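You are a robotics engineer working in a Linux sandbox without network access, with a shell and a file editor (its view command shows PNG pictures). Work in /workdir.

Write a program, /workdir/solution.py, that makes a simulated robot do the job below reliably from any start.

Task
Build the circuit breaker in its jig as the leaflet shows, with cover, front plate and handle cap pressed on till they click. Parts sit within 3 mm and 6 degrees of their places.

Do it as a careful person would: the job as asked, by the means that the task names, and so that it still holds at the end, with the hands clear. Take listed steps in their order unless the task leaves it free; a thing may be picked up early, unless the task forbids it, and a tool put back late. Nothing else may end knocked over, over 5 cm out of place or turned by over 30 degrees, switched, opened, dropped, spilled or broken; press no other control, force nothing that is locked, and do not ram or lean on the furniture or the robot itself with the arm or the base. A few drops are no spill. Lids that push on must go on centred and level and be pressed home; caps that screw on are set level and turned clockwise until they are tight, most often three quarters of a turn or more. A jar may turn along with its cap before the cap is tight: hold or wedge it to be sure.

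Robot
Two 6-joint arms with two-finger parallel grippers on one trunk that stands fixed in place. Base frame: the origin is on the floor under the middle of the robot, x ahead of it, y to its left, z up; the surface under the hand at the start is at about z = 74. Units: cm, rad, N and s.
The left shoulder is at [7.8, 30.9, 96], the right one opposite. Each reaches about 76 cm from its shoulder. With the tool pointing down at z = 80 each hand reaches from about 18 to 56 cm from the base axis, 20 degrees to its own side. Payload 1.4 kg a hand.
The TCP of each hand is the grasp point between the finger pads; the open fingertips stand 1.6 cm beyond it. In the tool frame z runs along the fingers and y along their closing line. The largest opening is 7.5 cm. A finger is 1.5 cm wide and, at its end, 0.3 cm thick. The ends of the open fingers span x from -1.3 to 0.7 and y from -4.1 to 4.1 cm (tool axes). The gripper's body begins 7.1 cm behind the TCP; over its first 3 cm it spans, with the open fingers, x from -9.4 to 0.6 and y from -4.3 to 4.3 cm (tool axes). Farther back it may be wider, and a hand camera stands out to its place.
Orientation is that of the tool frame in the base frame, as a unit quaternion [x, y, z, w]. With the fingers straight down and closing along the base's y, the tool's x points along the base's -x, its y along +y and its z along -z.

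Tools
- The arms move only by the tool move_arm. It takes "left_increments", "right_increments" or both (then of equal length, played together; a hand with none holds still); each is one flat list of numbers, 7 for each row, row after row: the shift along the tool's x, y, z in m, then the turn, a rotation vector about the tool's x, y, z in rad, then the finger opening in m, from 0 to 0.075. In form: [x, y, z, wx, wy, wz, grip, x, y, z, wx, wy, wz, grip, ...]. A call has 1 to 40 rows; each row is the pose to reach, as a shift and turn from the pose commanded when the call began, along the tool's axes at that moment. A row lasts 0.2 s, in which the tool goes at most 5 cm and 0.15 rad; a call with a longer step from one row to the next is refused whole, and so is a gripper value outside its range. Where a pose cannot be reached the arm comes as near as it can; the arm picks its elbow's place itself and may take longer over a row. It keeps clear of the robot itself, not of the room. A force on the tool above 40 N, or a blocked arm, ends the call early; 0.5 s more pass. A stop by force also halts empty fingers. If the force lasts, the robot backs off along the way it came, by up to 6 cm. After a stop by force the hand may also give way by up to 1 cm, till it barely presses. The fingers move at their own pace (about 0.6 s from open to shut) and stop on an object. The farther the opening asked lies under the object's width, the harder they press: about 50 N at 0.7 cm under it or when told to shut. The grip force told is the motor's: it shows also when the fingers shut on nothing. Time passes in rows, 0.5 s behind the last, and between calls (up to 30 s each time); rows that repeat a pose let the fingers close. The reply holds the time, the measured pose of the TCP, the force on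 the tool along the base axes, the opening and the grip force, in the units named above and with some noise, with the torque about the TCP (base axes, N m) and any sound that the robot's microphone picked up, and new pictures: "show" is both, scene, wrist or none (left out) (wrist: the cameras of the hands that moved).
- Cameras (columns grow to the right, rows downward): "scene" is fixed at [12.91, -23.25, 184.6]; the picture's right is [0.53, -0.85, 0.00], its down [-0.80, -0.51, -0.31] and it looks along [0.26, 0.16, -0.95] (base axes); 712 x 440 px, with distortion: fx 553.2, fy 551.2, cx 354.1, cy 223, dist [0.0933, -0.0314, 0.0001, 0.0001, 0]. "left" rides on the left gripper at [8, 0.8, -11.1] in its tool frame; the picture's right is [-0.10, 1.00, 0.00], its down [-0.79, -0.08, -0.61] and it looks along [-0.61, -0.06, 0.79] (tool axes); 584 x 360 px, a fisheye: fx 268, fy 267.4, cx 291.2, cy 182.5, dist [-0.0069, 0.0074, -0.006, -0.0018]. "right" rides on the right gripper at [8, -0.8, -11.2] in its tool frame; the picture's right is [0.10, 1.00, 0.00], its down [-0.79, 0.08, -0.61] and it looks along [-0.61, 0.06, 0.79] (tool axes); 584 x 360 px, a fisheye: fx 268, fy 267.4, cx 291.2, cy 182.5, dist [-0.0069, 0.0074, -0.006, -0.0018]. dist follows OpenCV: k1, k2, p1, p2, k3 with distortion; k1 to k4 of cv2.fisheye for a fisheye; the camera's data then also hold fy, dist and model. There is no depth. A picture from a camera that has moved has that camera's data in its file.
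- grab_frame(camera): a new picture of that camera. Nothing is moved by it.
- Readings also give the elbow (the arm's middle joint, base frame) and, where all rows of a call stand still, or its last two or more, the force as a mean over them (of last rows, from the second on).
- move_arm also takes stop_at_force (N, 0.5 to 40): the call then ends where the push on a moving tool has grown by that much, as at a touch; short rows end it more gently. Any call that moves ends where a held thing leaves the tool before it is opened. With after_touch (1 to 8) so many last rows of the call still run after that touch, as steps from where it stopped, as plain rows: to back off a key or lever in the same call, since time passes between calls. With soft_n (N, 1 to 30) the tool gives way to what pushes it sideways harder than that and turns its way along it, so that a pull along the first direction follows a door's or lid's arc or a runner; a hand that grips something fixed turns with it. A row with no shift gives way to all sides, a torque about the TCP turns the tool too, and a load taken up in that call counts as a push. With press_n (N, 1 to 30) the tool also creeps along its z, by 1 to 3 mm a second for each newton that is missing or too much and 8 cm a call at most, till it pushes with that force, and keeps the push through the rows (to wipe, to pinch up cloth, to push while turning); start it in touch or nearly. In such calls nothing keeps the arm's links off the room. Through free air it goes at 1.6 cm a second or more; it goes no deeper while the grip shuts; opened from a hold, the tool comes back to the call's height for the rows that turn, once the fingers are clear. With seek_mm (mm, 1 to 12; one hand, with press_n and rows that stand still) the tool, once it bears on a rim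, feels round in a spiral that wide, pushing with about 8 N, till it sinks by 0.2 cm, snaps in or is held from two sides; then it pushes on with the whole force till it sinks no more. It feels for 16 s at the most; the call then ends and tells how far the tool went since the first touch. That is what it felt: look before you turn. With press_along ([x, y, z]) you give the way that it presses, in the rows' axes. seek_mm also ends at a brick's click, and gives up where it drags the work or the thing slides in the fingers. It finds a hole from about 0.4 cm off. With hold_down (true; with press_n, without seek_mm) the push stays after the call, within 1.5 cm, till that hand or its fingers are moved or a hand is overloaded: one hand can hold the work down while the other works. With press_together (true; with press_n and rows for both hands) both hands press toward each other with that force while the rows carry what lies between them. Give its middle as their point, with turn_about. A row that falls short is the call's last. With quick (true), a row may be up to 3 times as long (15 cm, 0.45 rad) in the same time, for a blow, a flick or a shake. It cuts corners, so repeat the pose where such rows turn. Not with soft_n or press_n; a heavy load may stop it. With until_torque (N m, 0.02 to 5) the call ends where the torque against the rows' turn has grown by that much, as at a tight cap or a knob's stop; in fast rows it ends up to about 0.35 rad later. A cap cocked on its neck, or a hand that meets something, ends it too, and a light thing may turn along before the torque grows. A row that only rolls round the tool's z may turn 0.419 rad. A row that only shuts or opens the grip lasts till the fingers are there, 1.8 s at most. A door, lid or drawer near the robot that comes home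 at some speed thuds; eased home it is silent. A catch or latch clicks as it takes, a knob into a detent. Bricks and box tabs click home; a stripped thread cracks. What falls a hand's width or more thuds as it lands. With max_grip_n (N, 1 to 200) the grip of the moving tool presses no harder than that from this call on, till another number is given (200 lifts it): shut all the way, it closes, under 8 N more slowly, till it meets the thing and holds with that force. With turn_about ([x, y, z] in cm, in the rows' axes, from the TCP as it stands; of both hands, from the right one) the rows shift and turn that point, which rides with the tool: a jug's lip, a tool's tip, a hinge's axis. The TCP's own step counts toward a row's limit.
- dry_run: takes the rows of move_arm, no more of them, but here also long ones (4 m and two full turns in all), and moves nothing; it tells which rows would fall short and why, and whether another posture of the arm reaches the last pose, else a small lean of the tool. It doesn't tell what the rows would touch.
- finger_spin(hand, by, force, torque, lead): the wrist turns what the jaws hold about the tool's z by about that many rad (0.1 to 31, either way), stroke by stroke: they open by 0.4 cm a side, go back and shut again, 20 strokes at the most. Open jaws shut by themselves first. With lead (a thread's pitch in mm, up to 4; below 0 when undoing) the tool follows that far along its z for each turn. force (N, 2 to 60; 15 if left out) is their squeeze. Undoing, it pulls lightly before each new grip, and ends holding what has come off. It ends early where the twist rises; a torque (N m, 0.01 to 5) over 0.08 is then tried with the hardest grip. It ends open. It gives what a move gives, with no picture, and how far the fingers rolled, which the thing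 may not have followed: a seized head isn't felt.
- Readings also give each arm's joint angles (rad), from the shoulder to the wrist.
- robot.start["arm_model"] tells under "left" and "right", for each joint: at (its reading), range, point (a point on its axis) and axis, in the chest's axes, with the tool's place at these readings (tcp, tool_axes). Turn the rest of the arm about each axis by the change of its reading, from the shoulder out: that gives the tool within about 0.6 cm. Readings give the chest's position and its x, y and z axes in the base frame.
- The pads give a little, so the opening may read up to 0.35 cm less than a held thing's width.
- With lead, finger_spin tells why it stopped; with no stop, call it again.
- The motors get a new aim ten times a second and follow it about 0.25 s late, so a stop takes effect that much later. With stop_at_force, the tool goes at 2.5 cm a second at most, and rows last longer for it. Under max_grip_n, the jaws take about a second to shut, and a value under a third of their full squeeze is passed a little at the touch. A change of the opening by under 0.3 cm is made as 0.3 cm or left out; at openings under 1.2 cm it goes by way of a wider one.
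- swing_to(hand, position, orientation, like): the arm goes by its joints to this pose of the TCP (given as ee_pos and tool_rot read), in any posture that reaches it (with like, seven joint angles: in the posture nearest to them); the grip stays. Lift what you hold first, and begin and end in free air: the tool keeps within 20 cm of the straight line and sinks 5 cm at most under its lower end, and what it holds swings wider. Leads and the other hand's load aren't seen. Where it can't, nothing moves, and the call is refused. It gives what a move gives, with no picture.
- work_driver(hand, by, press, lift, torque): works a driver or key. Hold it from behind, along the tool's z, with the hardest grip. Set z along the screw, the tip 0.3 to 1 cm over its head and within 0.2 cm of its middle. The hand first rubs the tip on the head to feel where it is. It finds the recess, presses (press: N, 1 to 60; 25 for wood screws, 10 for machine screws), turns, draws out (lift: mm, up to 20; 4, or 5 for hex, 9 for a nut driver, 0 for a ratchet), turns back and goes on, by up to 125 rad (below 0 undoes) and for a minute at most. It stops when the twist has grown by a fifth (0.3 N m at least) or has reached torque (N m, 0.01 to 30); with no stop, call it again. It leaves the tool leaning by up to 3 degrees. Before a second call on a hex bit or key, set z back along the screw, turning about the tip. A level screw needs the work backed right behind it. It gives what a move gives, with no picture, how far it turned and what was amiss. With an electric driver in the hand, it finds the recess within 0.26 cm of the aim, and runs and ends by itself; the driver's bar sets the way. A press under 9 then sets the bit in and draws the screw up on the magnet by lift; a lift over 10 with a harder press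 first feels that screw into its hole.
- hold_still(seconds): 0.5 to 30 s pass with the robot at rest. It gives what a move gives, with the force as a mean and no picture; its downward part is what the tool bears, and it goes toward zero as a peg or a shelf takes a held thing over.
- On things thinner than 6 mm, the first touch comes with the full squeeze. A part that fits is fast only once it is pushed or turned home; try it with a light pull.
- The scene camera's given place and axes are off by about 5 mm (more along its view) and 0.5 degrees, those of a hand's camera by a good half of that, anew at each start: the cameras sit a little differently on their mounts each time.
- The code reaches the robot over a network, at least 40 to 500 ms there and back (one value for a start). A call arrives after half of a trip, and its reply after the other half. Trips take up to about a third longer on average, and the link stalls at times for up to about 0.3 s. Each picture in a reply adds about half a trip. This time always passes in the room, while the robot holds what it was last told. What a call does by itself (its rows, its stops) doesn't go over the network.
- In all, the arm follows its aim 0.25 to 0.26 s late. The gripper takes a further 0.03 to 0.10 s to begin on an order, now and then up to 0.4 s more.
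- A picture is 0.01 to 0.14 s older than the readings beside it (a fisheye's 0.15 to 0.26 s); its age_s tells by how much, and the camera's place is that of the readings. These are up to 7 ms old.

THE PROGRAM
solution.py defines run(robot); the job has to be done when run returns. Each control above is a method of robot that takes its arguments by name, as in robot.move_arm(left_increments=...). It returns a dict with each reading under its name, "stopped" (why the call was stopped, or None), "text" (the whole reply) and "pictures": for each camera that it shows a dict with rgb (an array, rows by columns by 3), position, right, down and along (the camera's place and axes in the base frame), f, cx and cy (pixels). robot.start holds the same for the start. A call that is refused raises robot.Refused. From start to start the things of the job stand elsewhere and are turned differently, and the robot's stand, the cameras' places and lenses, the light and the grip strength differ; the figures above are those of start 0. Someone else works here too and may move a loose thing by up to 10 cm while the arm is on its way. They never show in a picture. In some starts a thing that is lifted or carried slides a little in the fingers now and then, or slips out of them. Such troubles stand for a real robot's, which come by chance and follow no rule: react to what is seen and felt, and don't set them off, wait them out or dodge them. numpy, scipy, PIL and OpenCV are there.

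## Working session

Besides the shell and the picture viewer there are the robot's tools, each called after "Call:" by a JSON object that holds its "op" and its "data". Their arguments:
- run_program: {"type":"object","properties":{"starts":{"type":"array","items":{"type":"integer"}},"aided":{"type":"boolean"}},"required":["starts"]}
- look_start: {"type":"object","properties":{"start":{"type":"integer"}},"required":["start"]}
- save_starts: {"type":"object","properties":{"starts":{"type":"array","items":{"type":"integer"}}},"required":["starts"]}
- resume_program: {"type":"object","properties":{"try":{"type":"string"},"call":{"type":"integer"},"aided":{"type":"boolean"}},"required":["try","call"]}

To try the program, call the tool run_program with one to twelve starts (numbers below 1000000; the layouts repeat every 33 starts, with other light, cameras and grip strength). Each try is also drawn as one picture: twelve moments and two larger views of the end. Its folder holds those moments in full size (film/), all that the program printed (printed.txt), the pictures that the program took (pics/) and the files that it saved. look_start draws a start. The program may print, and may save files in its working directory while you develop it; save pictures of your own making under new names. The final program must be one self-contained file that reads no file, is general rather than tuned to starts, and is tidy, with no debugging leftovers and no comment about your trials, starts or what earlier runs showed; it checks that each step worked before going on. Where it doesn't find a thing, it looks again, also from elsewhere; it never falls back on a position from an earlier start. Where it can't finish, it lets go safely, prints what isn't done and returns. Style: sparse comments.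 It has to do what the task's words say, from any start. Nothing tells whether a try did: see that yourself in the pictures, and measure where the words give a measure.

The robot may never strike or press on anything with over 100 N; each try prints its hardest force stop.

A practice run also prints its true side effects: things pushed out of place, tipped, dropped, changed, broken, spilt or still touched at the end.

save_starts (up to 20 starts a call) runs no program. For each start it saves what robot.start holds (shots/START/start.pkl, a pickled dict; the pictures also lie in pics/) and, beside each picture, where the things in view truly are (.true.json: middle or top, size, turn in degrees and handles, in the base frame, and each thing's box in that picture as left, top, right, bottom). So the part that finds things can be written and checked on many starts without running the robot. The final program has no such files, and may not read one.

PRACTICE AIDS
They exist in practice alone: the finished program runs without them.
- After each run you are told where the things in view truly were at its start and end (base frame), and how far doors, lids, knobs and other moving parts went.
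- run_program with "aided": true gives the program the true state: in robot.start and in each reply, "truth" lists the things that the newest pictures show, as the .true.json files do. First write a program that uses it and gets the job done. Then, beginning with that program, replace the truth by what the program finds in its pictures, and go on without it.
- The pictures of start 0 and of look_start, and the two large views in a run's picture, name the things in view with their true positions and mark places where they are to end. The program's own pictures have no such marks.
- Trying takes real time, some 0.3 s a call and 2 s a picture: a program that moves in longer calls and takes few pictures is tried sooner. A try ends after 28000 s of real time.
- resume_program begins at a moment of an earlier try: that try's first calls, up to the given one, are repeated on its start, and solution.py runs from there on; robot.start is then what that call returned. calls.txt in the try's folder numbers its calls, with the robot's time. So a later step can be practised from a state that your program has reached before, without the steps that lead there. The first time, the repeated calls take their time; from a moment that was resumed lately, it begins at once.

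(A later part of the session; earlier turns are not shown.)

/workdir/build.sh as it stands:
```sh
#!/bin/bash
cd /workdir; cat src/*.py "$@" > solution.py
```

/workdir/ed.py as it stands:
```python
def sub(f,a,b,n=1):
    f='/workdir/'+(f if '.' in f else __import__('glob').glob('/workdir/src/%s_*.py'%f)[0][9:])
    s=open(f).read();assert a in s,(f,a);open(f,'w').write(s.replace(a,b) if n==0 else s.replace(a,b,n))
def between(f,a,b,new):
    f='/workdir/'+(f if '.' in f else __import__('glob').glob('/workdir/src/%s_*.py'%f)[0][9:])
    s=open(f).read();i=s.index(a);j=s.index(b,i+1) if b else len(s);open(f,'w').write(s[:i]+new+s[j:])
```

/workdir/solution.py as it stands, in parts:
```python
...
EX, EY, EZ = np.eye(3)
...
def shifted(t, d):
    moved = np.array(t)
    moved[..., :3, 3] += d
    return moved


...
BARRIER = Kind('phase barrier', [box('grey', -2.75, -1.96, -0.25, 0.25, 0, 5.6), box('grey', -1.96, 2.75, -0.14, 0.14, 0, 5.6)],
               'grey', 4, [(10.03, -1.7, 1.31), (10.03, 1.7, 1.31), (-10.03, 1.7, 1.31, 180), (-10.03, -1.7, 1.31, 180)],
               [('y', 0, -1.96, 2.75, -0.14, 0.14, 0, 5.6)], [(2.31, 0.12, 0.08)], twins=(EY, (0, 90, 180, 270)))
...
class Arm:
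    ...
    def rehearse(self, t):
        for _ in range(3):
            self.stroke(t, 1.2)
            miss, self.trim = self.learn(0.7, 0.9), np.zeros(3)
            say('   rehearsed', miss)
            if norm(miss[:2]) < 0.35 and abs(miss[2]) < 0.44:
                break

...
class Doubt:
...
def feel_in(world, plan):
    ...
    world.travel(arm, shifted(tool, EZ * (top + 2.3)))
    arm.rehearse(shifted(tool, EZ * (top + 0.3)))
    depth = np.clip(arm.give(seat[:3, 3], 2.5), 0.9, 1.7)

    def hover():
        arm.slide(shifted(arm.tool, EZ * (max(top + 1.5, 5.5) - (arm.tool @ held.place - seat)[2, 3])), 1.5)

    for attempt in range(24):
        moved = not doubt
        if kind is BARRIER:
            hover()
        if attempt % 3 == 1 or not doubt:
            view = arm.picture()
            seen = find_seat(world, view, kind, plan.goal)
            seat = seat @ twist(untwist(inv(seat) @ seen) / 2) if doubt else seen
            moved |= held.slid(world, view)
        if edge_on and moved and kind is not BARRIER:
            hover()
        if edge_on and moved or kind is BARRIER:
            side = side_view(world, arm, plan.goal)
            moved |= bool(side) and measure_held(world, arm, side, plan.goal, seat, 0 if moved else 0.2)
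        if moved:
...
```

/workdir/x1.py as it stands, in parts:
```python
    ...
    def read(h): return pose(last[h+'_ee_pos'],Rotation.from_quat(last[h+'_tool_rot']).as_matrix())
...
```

```bash
cd /workdir && cat src/j_plan.py
```

```text
# ---------------------------------------------------------------- planning a move

PAD = np.array([(x, 0, z) for z in np.arange(1.58, -0.8, -0.1) for x in np.arange(0.55, finger_at(z)[1], -0.1)])
LEANS = [*range(-180, 180, 10), -45, -35, 35, 45]
SPREADS = (0.3, 0.9, 1.5, 2.2)
BENCH = pose((50, 0, TABLE + 20))
DICE = np.random.default_rng(0)


class Grasps:
    """The ways to hold a kind of part: the tool's poses in the part's frame, before and after the fingers shut.

    Askew they reach farther: as they shut they turn the part into line, or tilt a barrier in its slot.
    """

    def __init__(self, kind, askew, rest):
        found, self.kind = [], kind
        for n, (axes, reluctance, *bounds) in enumerate(kind.holds):
            lo, hi = np.reshape(bounds, (3, 2)).T
            for axis, lean, flip in itertools.product(map('xyz'.index, axes), LEANS, (0, 180)):
                tool = turn(EZ, 90 * (axis == 0)) @ turn(EX, 90 * (axis == 2)) @ turn(EY, lean) @ DOWN @ turn(EZ, flip)
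                ticks = [np.linspace(a, b, 2 * int((b - a) / 1.2) + 3) for a, b in zip(lo, hi)]
                ticks[2], ticks[axis] = np.arange(hi[2] - 0.1, lo[2], -0.2), [(lo[axis] + hi[axis]) / 2]
                tips = np.array(list(itertools.product(*ticks)))
                tools = shifted(np.tile(tool, (len(tips), 1, 1)), tips - 1.63 * tool[:3, 2])
                pads = apply(tools, PAD)
                on = ((pads > lo) & (pads < hi)).all(2)
                area = on.sum(1) * 0.01 + 1e-9
                middle = (pads * on[..., None]).sum(1) * 0.01 / area[:, None]
                cost = reluctance + 1.2 / area + 0.3 * np.linalg.norm((middle - kind.balance)[:, :2], axis=1)
                width, across = (hi - lo)[[axis, 1 - axis]]
                span = width + min(across, 3) * abs(np.sin(np.radians(askew)))
                about = EX if kind is BARRIER else kind.rests[rest][2, :3]
                aside = np.cross(about, np.eye(3)[axis]) * width / 2 * np.tan(np.radians(askew))
                least = np.minimum(*[((pads + s > lo) & (pads + s < hi)).all(2).sum(1) for s in (aside, -aside)]) * 0.01
                for i in np.flatnonzero((area > 0.7) & (least > 0.55) & (on[:, -len(PAD) // 8:].mean(1) < 0.2)):
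                    pivot = pose(EZ * 0.75 if kind is BARRIER else middle[i])
                    slanted = pivot @ turn(about, askew) @ inv(pivot) @ tools[i]
                    found.append((slanted, tools[i], width, span, cost[i] + abs(askew) / 10, hash((n, axis, lean, flip))))
        self.poses, self.shut, self.width, self.span, self.cost, self.family = map(np.array, zip(*found))

    @functools.lru_cache(None)
    def lying(self, rest):
        """How much wider than the part the fingers may open round it as it lies (0: they don't fit), and the gap under them."""
        place = BENCH @ self.kind.rests[rest]
        relief, tools, (spread, gap) = Relief([(self.kind.shape, place, 0)]), place @ self.poses, np.zeros((2, len(self.cost)))
        i = np.flatnonzero((tools[:, 2, 2] < -0.3) & (np.abs(tools[:, 2, 1]) < 0.2))
        gap[i] = relief.gap(tools[i], np.minimum(self.span[i] + SPREADS[0] + 0.2, OPEN))
        i = np.flatnonzero(gap > 0.2)
        for more in SPREADS[1:]:
            i = i[relief.gap(tools[i], np.minimum(self.span[i] + more + 0.2, OPEN)) > 0.2]
            spread[i] = more
        return spread, gap

    def usable(self, rest):
        return self.lying(rest)[0] > 0

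    def fitting(self, place, relief, i):
        """For the grasps i of a part that lies there: the cost of how tight it is, and the opening to come with."""
        tools, (own, gap) = place @ self.poses[i], self.lying(rest_of(self.kind, place))
        spread, left = np.zeros(len(i)), np.flatnonzero(own[i] > 0)
        for more in SPREADS:
            left = left[(own[i[left]] >= more) & (relief.gap(tools[left], np.minimum(self.span[i[left]] + more, OPEN)) > 0.2)]
            spread[left] = more
        cost = np.where(spread > 0.5, 0.5 / np.maximum(spread, 0.5) ** 2, np.inf) + 2 * np.maximum(0.6 - gap[i], 0)
        return cost, np.minimum(self.span[i] + spread, OPEN)

    def leaders(self, cost, each=1):
        """The cheapest grasps of each family."""
        order = np.argsort(cost)[:np.isfinite(cost).sum()]
        return np.array([i for f in np.unique(self.family[order]) for i in order[self.family[order] == f][:each]], int)


class Makeshifts(Grasps):
    """Grasps for a part that has fallen or lies out of the way."""

    def __init__(self, kind, poses, shut, width, span, cost, family):
        self.kind, self.poses, self.shut, self.family = kind, poses, shut, family
        self.width, self.span, self.cost = (values + np.zeros(len(poses)) for values in (width, span, cost))

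    def lying(self, rest):
        return np.full(len(self.poses), SPREADS[-1]), np.ones(len(self.poses))


class Pinches(Makeshifts):
    """The ways to take up a barrier that lies flat: by its edges, with the fingertips on the table."""

    def __init__(self):
        ways = itertools.product((0.7, 1.3), (-90, 90), range(-45, 46, 15), (0, 180))
        poses = np.array([pose(EZ * z) @ turn(EX, side + lean) @ turn(EZ, 90) @ DOWN @ turn(EZ, flip) @ pose(EZ * -1.5)
                          for z, side, lean, flip in ways])
        super().__init__(BARRIER, np.vstack([poses, CAPSIZE @ poses]), np.vstack([poses, poses]), 5.5, 5.5, 0, np.arange(2 * len(poses)))

    def fitting(self, place, relief, i):
        cost, opening = super().fitting(shifted(place, EZ * 0.6), relief, i)
        return np.where((abs(place[2, 0]) < 0.35) & ((place @ self.poses[i])[:, 2, 2] < -0.6), cost, np.inf), opening


class Clutches(Makeshifts):
    """Rough holds from above on a part in whatever attitude: good enough to carry it to the open table."""

    def __init__(self, thing):
        points = apply(thing.place, np.vstack([DICE.dirichlet([0.2] * len(v), 300) @ v for v in thing.kind.shape.solids]))
        balance, found = pose(apply(thing.place, thing.kind.balance)), []
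        for yaw, lean, x, z in itertools.product(range(0, 360, 10), range(-45, 46, 15), (-1.4, -0.7, 0, 0.7, 1.4), (-2.6, -1.9, -1.2, -0.5)):
            tool = balance @ turn(EZ, yaw) @ turn(EY, lean) @ DOWN @ pose((x, 0, z))
            own = apply(inv(tool), points)
            own = own[(own[:, 0] > finger_at(own[:, 2])[1] - 0.2) & (own[:, 0] < 0.8) & (own[:, 2] < 1.8)]
            pads = own[(own[:, 0] < 0.5) & (own[:, 2] < 1.2) & (own[:, 2] > -1)]
            if len(pads) > 10 and np.ptp(own[:, 1]) < OPEN - 0.8:
                low, high = own[:, 1].min(), own[:, 1].max()
                aside = pads[pads[:, 1].argmin()] - pads[pads[:, 1].argmax()]
                cost = 1.3 * (high - low) + aside[1] + np.hypot(x, z + 0.7) / 2 + DICE.random() / 3
                found.append((tool @ pose(EY * (low + high) / 2), high - low, cost, yaw * 100 + lean))
        tools, span, cost, family = map(np.array, zip(*found))
        super().__init__(thing.kind, inv(thing.place) @ tools, inv(thing.place) @ tools, 0.6, span, cost, family)


known_grasps, PINCHES = functools.lru_cache(None)(Grasps), Pinches()


def grasps_of(kind):
    return known_grasps(kind, 0, 0)


def ways_to_take(thing, askew):
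    """The grasps for a part as it lies. If it leans, the fingers come level and right it as they shut."""
    if has_fallen(thing):
        return PINCHES
    ways = known_grasps(thing.kind, askew, rest_of(thing.kind, thing.place) if askew else 0)
    if not (thing.host and thing.home):
        pads = thing.place @ ways.poses @ pose(EZ * 0.8)
        closing, rise = pads[:, :3, 1], pads[:, 2:3, 1]
        swing = np.cross(EZ, closing) * np.tan(np.where(abs(rise) < 0.6, rise, 0))
        pads[:, :3, :3] = Rotation.from_rotvec(swing).as_matrix() @ pads[:, :3, :3]
        ways, lying = copy.copy(ways), ways.lying
        ways.poses, ways.lying = inv(thing.place) @ pads @ pose(EZ * -0.8), lying
    return ways


def is_stray(thing):
    return thing.kind is BARRIER and not thing.host


def has_fallen(thing):
    return is_stray(thing) and (abs(thing.place[2, 1]) > 0.5 or thing.place[2, 2] < -0.5)


def has_toppled(thing):
    """A part that does not stand on its foot is easily misread; it is best stood up and looked at again."""
    return thing.kind is not CAP and rest_of(thing.kind, thing.place) > 0


def rest_of(kind, place):
    return int(np.argmax([rest[2, :3] @ place[2, :3] for rest in kind.rests]))


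def strain(arm, tools, rise, fussy=1.0):
    """What it costs to work at these poses and up to that far over them. A stretched arm is unsteady."""
    low, high, lean = arm.aim(tools), arm.aim(shifted(tools, EZ * rise)), tilt(tools @ DOWN)
    room = np.minimum(arm.chain.room(low), arm.chain.room(high))
    awkward = (lean / 45) ** 2 + (lean / 60) ** 6 + 8 * np.maximum(0.8 - np.minimum(low, high)[..., 2], 0) ** 2
    return np.where(room > 0.03, fussy * awkward + 0.03 / np.maximum(room, 0.03), np.inf)


class Plan:
    """One move of a part with one hand: to its seat (goal in the jig, with a drop), to the table or to the other hand (onward)."""

    def __init__(self, cost, thing, arm=None, grasps=None, i=0, opening=0, goal=None, drop=None, onward=None):
        self.cost, self.thing, self.arm, self.opening = cost, thing, arm, opening
        self.goal, self.drop, self.onward = goal, drop, onward
        if grasps:
            self.grasp, self.shut, self.width, self.span = grasps.poses[i], grasps.shut[i], grasps.width[i], grasps.span[i]
            self.grasps, self.family = grasps, grasps.family[i]

    def shun(self):
        self.grasps.cost[self.grasps.family == self.family] += 0.6


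def cheapest(plans):
    return min(plans, key=lambda plan: plan.cost)


def seatings(world, kind, seat):
    """For each arm and each way round: (arm, goal, cost of each grasp, how far each must let the part drop)."""
    grasps, relief, found = grasps_of(kind), world.relief(), []
    for goal, arm in itertools.product(seat @ np.array(kind.turns), world.arms):
        tools = world.jig.place @ goal @ grasps.poses
        cost, drop = np.full((2, len(tools)), np.inf)
        i = np.flatnonzero(grasps.usable(0))
        cost[i] = grasps.cost[i] + strain(arm, tools[i], kind.gates[0, 0] + 3, 5 if kind.clicks else 2)
        i = i[np.isfinite(cost[i])]
        drop[i] = np.maximum(0.15 - relief.holding(tools[i], grasps.width[i]), 0)
        cost[drop > kind.drop + 0.15] = np.inf
        i = np.flatnonzero(np.isfinite(cost))
        worst = np.minimum(*[relief.holding(tools[i] @ pose(EX * s), grasps.width[i]) for s in (-0.25, 0.25)])
        cost[i] += 2 * np.clip(0.4 - worst - kind.drop, 0, 0.6) + drop[i] + 12 * np.maximum(drop[i] - kind.drop, 0)
        found.append((arm, goal, cost, drop))
    return found


def takings(world, thing, grasps, relief):
    """The cost of each grasp for each arm where the thing lies, and the openings."""
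    i = np.flatnonzero(grasps.usable(rest_of(thing.kind, thing.place)))
    cost, opening = np.full((2, len(grasps.cost)), np.inf), np.zeros(len(grasps.cost))
    cost[:, i] = [strain(arm, thing.place @ grasps.poses[i], 2.5) for arm in world.arms]
    i = np.flatnonzero(np.isfinite(cost).any(0))
    tight, opening[i] = grasps.fitting(thing.place, relief, i)
    cost[:, i] += tight
    return dict(zip(world.arms, cost)), opening


def direct(world, thing, seated, askew=0):
    if has_fallen(thing):
        return Plan(np.inf, thing)
    grasps, plans, risk = ways_to_take(thing, askew), [], abs(askew) / 5 + 8 * has_toppled(thing)
    taken, opening = takings(world, thing, grasps, world.relief([thing]))
    for arm, goal, cost, drop in seated:
        i = np.argmin(cost + taken[arm])
        plans.append(Plan(cost[i] + taken[arm][i] + risk, thing, arm, grasps, i, opening[i], goal, drop[i]))
    return cheapest(plans)


def free_spots(world, kind, relief):
    bare = relief.over(GROUND[..., None, :], relief.fine) >= 0
    clear = np.minimum(cv2.distanceTransform(bare.astype(np.uint8), cv2.DIST_L2, 3) * CELL, world.inland - 1)
    x, y, _ = np.moveaxis(GROUND, -1, 0)
    merit = np.minimum(clear - norm(np.ptp(kind.shape.points, axis=0)[:2]) / 2, 4) - np.hypot(x - 40, y / 2) / 50
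    merit[(x < 25) | (x > 58) | (np.abs(y) > 45)], spots = -9, []
    while len(spots) < 16 and merit.max() > 0.6:
        spots.append(GROUND.reshape(-1, 3)[merit.argmax()])
        merit[np.linalg.norm(GROUND - spots[-1], axis=2) < 8] = -9
    return spots


def relay(world, thing, seated=(), rest=0, askew=0, skip=()):
    """The best move to a free spot on the table; with seated, the first of the two that bring the part to its seat.

    With no rest, the part is clutched as it lies and left to settle by itself.
    """
    kind, relief = thing.kind, world.relief([thing, *skip])
    if rest is None:
        grasps, lying = Clutches(thing), pose(r=thing.place[:3, :3])
    else:
        grasps, lying = ways_to_take(thing, askew), kind.rests[rest]
    taken, opening = takings(world, thing, grasps, relief)
    over = np.cross(lying[:3, :3] @ thing.place[2, :3], EZ)  # a part that is turned over is left to fall the last bit
    tipped = pose(r=rot(over * 0.25)) @ lying
    tipped = shifted(tipped, EZ * (0.8 * (rest is None) - apply(tipped, kind.shape.points)[:, 2].min()))
    spots = np.array([shifted(turn(EZ, a), spot) @ pose(-apply(lying, kind.shape.centre) * (1, 1, 0))
                      for spot in free_spots(world, kind, relief) for a in range(0, 360, 15)]).reshape(-1, 4, 4)

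    def legs(ways, options, posture, each):
        found = [(arm, ways.leaders(np.where(ways.usable(rest), cost, np.inf), each), cost) for arm, cost in options]
        return [(arm, ways, posture, i, cost[i] + strain(arm, spots[:, None] @ posture @ ways.shut[i], 2.5))
                for arm, i, cost in found if len(i)]

    def checked(found, k):
        results = []
        for arm, ways, posture, i, cost in found:
            few = np.argsort(cost[k])[:8]
            total = cost[k, few] + ways.fitting(spots[k] @ posture, relief, i[few])[0]
            results.append((total.min(), arm, i[few[total.argmin()]]))
        return min(results, key=lambda r: r[0])

    best = Plan(np.inf, thing)
    first = len(spots) and legs(grasps, [(arm, cost + grasps.cost) for arm, cost in taken.items()], tipped, 2)
    second = first and legs(grasps_of(kind), [(arm, cost) for arm, _, cost, _ in seated], lying, 1)
    if not first or seated and not second:
        return best
    far = np.linalg.norm(spots[:, :3, 3] - thing.place[:3, 3], axis=1)
    extra = 1 + (far / 100 if seated else DICE.random(len(spots)) + 9 * (far < 8))
    if kind is BARRIER:  # it may have to change hands
        extra += np.linalg.norm(spots[:, :2, 3] - (36, 0), axis=1) / 5
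    bound = extra + 0.5 * np.min([leg[-1].min(1) for leg in first], 0) + np.min([leg[-1].min(1) for leg in second] or [0], 0)
    for k in np.argsort(bound)[:60]:
        if bound[k] < best.cost:
            cost, arm, i = checked(first, k)
            total = extra[k] + 0.5 * cost + (checked(second, k)[0] if seated else 0)
            if total < best.cost:
                best = Plan(total, thing, arm, grasps, i, opening[i], spots[k] @ tipped)
    return best


def detour(world, thing, seated, askew):
    """A move to a spot from where the part can be brought to its seat in two more; else one that rights it a little."""
    kind, best = thing.kind, Plan(np.inf, thing)
    rests = [k for k in np.argsort([-rest[2, 2] for rest in kind.rests]) if kind.rests[k][2, 2] > thing.place[2, 2] - 0.1]
    for rest in rests:
        for _ in range(6):
            plan = relay(world, thing, rest=rest, askew=askew)
            if np.isinf(plan.cost):
                break
            onward = relay(world, Thing(kind, plan.goal), seated, skip=[thing]).cost
            plan.cost += min(onward, 20 - 3 * kind.rests[rest][2, 2] - norm((plan.goal - thing.place)[2, :3]))
            best = cheapest([best, plan])
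            if best.cost < 6:
                return best
    return best


def stretch(world, thing):
    """A move for a part so far off that only the fingertips of the stretched arm get round its top: it is set nearer."""
    arm, kind, place, opening = world.nearest_arms(thing.middle)[0], thing.kind, thing.place, OPEN - 0.5
    relief, others, points = world.relief(), world.relief([thing]), apply(place, kind.shape.marks)
    top, (x, y, _) = np.r_[thing.middle[:2], points[:, 2].max() - 0.5], thing.middle - arm.chain.base
    bearing = np.degrees(np.arctan2(y, x))
    shifts = np.array([pose(turn(EZ, bearing + a)[:3, 0] * -far) for far in range(16, 2, -1) for a in (0, 20, -20, 40, -40)])
    shifts = shifts[others.over(apply(shifts, points), others.wide) > -0.3]
    for ahead, yaw, lean in itertools.product(np.arange(0.6, -1.4, -0.1), (0, 15, -15, 30, -30), range(45, 66)):
        tool = pose(top) @ turn(EZ, bearing + yaw) @ pose(EX * ahead) @ turn(EY, -lean) @ DOWN @ pose(EZ * -1.63)
        if len(shifts) and arm.chain.room(arm.aim(tool) + (0, 0, 0.15, 0, 0, 0)) > 0 and relief.gap(tool, opening) > -0.45:
            for shift in shifts[(others.gap(shifts @ tool, opening) > -0.45) & (arm.room(shifts @ tool) > 0)]:
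                grasp = (inv(place) @ tool)[None]
                return Plan(30, thing, arm, Makeshifts(kind, grasp, grasp, 0.6, opening, 0, np.zeros(1)), 0, opening, shift @ place)
    return Plan(np.inf, thing)


def extent(tools, opening, way):
    """How far along that way the hand takes up room at each of these poses."""
    own = way @ tools[:, :3, :3]
    return tools[:, :3, 3] @ way + np.maximum((own @ HAND_POINTS.T).max(1) + 1.2, (own @ finger_points(opening).T).max(1) + 0.5)


def retreat(arm):
    return EY * 8 * np.sign(arm.chain.base[1])


def passing(world, thing, askew, taker, goal, cost, drop):
    """The best move of a barrier to the other hand, with a plane between the two hands."""
    giver, relief, best, flat = world.other(taker), world.relief([thing]), Plan(np.inf, thing), has_fallen(thing)
    first, second = ways_to_take(thing, askew), grasps_of(BARRIER)
    taken, opening = takings(world, thing, first, relief)
    i, j = np.flatnonzero(np.isfinite(taken[giver])), np.flatnonzero(np.isfinite(cost))
    meetings = list(itertools.product((30, 38, 46), (-7, 0, 7), range(-90, 91, 30) if flat else (-25, 0, 25)))
    for bearing in range(0, 360, 90) if len(i) and len(j) else ():
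        ways = [(turn(EZ, bearing) @ turn(EY, -rise))[:3, 0] for rise in (0, 8, 16, 30, 40, 45)]
        ends = np.array([extent(first.shut[i], opening[i].max(), way) for way in ways]) - 0.8 * flat
        begins = np.array([-extent(second.poses[j], 2.5, -way) for way in ways])
        borders = np.arange(-2, 7, 0.2)[:, None, None]
        for x, y, yaw in meetings if (ends.min(1) < begins.max(1)).any() else ():
            place = pose((x, y, TABLE + 13)) @ turn(EZ, yaw - bearing - 90 * np.sign(giver.chain.base[1]))
            offered = place @ first.shut[i]
            giving = (first.cost + taken[giver])[i] + strain(giver, offered, 1, 0.2)
            for share in (0, 0.5, 1):
                giving[relief.over(apply(offered, HAND_POINTS[::3]) + share * retreat(giver), relief.wide) < 2] = np.inf
            giving = np.where(ends < borders, giving, np.inf).reshape(-1, len(i))
            taking = np.where(begins > borders, cost[j] + strain(taker, place @ second.poses[j], 6, 0.3), np.inf).reshape(-1, len(j))
            totals = 2 + abs(yaw) / 100 + giving.min(1) + taking.min(1)
            k = totals.argmin()
            if totals[k] < best.cost:
                a, b = i[giving[k].argmin()], j[taking[k].argmin()]
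                onward = Plan(0, thing, taker, second, b, 2.5, goal, drop[b])
                best = Plan(totals[k], thing, giver, first, a, opening[a], place, onward=onward)
    return best


def by_stages(world, things, seated, best):
    """Tries the ways over other spots on the table, and moving a neighbour away, while the best plan is poor."""
    for askew, enough in ((0, 3.2), (15, 7), (-15, 7), (30, 12), (-30, 12)):
        if best.cost > enough:
            best = cheapest([best] + [relay(world, thing, seated, 0, askew) for thing in things])
    for thing in things:
        for askew, enough in ((0, 7), (15, 30), (-15, 30), (30, 30), (-30, 30)):
            if best.cost > enough:
                best = cheapest([best, detour(world, thing, seated, askew)])
        others = [t for t in world.loose() if t is not thing and norm(t.middle - thing.middle) < 20]
        for other in sorted(others, key=lambda t: norm(t.middle - thing.middle)):
            if best.cost > (30 if norm(other.middle - thing.middle) > other.kind.shape.radius + 5 else 7):
                freed = min(relay(world, thing, seated, 0, askew, [other]).cost for askew in (0, 15, -15))
                if freed + 2 < best.cost:
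                    away = relay(world, other, rest=rest_of(other.kind, other.place))
                    away.cost = freed + 1 + away.cost / 2
                    best = cheapest([best, away])
    return best


def by_hands(world, things, seated, best, seat):
    """A barrier changes hands in the air, or comes over from the slot beside its seat. If it has fallen askew, it is laid flat."""
    for askew, enough in ((0, 7), (4, 13), (-4, 13), (7, 20), (-7, 20)):
        if best.cost > enough:
            best = cheapest([best] + [direct(world, thing, seated, askew) for thing in things])
        if best.cost > enough:
            best = cheapest([best] + [passing(world, thing, askew, *seating) for thing in things for seating in seated])
    for thing in filter(is_stray, things):
        if np.isinf(best.cost) and not has_fallen(thing):
            best = relay(world, thing, seated)
        for way in sorted(thing.place @ BARRIER.twins, key=lambda t: t[2, 2] + 0.1 * DICE.random()):
            if np.isinf(best.cost):
                thing.local, thing.astray = way, True
                best = relay(world, thing, rest=int(np.argmax([rest[2, 1] * way[2, 1] for rest in BARRIER.rests])))
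    beside = world.occupant(BARRIER, shifted(seat, EY * POLE))
    return direct(world, beside, seated) if beside and np.isinf(best.cost) else best


def plan_move(world, things, seat):
    """The next move that brings one of these parts nearer to the seat."""
    seated = seatings(world, things[0].kind, seat)
    if not np.isfinite([cost for _, _, cost, _ in seated]).any():
        raise Trouble('its place cannot be reached')
    best = cheapest(direct(world, thing, seated) for thing in things)
    best = by_hands(world, things, seated, best, seat) if things[0].kind is BARRIER else by_stages(world, things, seated, best)
    for last_resort in (functools.partial(relay, rest=None), stretch):
        if np.isinf(best.cost):
            best = cheapest([best] + [last_resort(world, thing) for thing in things if not thing.host])
    return best
```

```bash
cd /workdir && python3 - <<'E'
from ed import *
sub('l',"""        moved = not doubt
        if kind is BARRIER:
            hover()
""","""        moved = not doubt
        if attempt % 5 == 4:
            arm.rehearse(shifted(tool, EZ * (top + 0.3)))
        if kind is BARRIER:
            hover()
""")
E
./build.sh devlog.py; ls resume.txt 2>/dev/null; python3 -c "import ast;ast.parse(open('solution.py').read())"; cp -r src src_046; cat devlog.py | head -60
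```

```text
import pickle, time, traceback, sys, os
np.set_printoptions(precision=2,suppress=True,linewidth=170)
LINES=[];WORLDS=[]
_init=World.__init__
def _new(w,r): _init(w,r);WORLDS.append(w)
World.__init__=_new
def say(*a):
    line='%d '%(TAP.n if 'TAP' in globals() else 0)+' '.join(map(str,a))
    if 'TAP' in globals(): TAP.said.write(line+'\n');TAP.said.flush()
    if globals().get('LOUD') or 'TAP' in globals() and a[0] in('TROUBLE','   DOES NOT SIT'): print(line)
def describe(w,p):
    g=p.grasp;a=p.thing.place@g;b=(w.all(JIG)[0].place@p.goal if p.drop is not None else p.goal)@g
    return '%s %s %s%s%.0f/%.0f%s=%.1f'%(p.thing.kind.name[:4],p.thing.middle[:2].round(),p.arm.side[0].upper(),'xyz'[np.abs(g[:3,1]).argmax()],tilt(a@DOWN),tilt(b@DOWN),'>%s'%p.goal[:2,3].round() if p.drop is None else 'd%.1f'%p.drop if p.drop>0 else '',p.cost)+(' then '+describe(w,p.onward) if p.onward else '')
class Tap:
    def __init__(s, robot):
        s.r=robot;s.start=robot.start;s.Refused=robot.Refused;s.n=s.pictures=0;s.f=open('log.stream','wb');s.said=open('say.txt','w')
    def put(s,*x): pickle.dump(x,s.f);s.f.flush()
    def __getattr__(s, name):
        def call(**kw):
            if WORLDS: s.put('states',s.n,pickle.dumps(freeze(WORLDS[-1],True)))
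            r=getattr(s.r,name)(**kw);s.put('log',s.n,(name,kw,dict(r)));s.n+=1;s.pictures+=name=='grab_frame';return r
        return call
def records(f):
    with open(f,'rb') as h:
        while True:
            try: yield pickle.load(h)
            except (EOFError,pickle.UnpicklingError): return
def freeze(w,light=False):
    things=list({id(t):t for t in w.things+[s.thing for s in w.sightings]+[t.host for t in w.things if t.host]}.values())
    ix=lambda t:[id(x) for x in things].index(id(t))
    return dict(things=[(t.kind.name,t.local.copy(),ix(t.host) if t.host else None,t in w.things,{k:v for k,v in vars(t).items() if k not in('kind','local','host')}) for t in things],
        arms=[{k:(v if k!='held' or not v else (v.kind.name,{k:x for k,x in vars(v).items() if k not in('kind','look','mask')})) for k,v in vars(a).items() if k not in('robot','chain','latest')} for a in w.arms],
        sightings=[(w.arms.index(s.arm),ix(s.thing),{k:v for k,v in vars(s).items() if k not in('arm','thing')}) for s in w.sightings if not light],
        more={k:v for k,v in vars(w).items() if k not in('arms','things','sightings') and not(light and k=='inland')})
def thaw(w,d):
    K={k.name:k for k in globals().values() if isinstance(k,Kind) and k is not FULL_RACK}
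    T=[Thing(K[n],l) for n,l,*_ in d['things']]
    for t,(_,_,h,_,m) in zip(T,d['things']): t.host=None if h is None else T[h];vars(t).update(m)
    w.things=[t for t,x in zip(T,d['things']) if x[3]];w.sightings=[]
    for a,v in zip(w.arms,d['arms']):
        vars(a).update(v)
        if 'command' not in v: a.command=a.chain.forward(a.q+a.lag)
        if a.held: n,m=a.held;a.held=Held.__new__(Held);vars(a.held).update(m);a.held.kind=K[n]
    for a,t,v in d['sightings']:
        s=Sighting.__new__(Sighting);vars(s).update(v);s.arm,s.thing=w.arms[a],T[t];w.sightings.append(s)
    vars(w).update(d['more'])
    if w.inland is not None: w.inland=w.inland.astype(np.float32)
    elif w.all(JIG): w.inland=np.maximum(GROUND[...,0]-w.jig.middle[0]+20,0)
    return w
def mark(w,tag):
    say('MARK',tag)
    if 'TAP' in globals():
        d=freeze(w);d['more']['inland']=d['more']['inland'].astype(np.float16);TAP.put('marks',TAP.n,(tag,d))
if 'run' in globals():
  _run=run
  def run(robot):
    global TAP
    import resource
```

```bash
cd /workdir && python3 - <<'E'
from ed import *
sub('l',"""        if attempt % 5 == 4:
            arm.rehearse(shifted(tool, EZ * (top + 0.3)))
        if kind is BARRIER:
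            hover()
""","""        if kind is BARRIER:
            hover()
        elif attempt % 5 == 4:
            arm.rehearse(shifted(tool, EZ * (top + 0.3)))
""")
E
./build.sh devlog.py; python3 -c "import ast;ast.parse(open('solution.py').read())"; rm -rf src_046; cp -r src src_046; df -h /workdir | tail -1
```

```text
/dev/vda        252G  4.7G   77G   6% /
```

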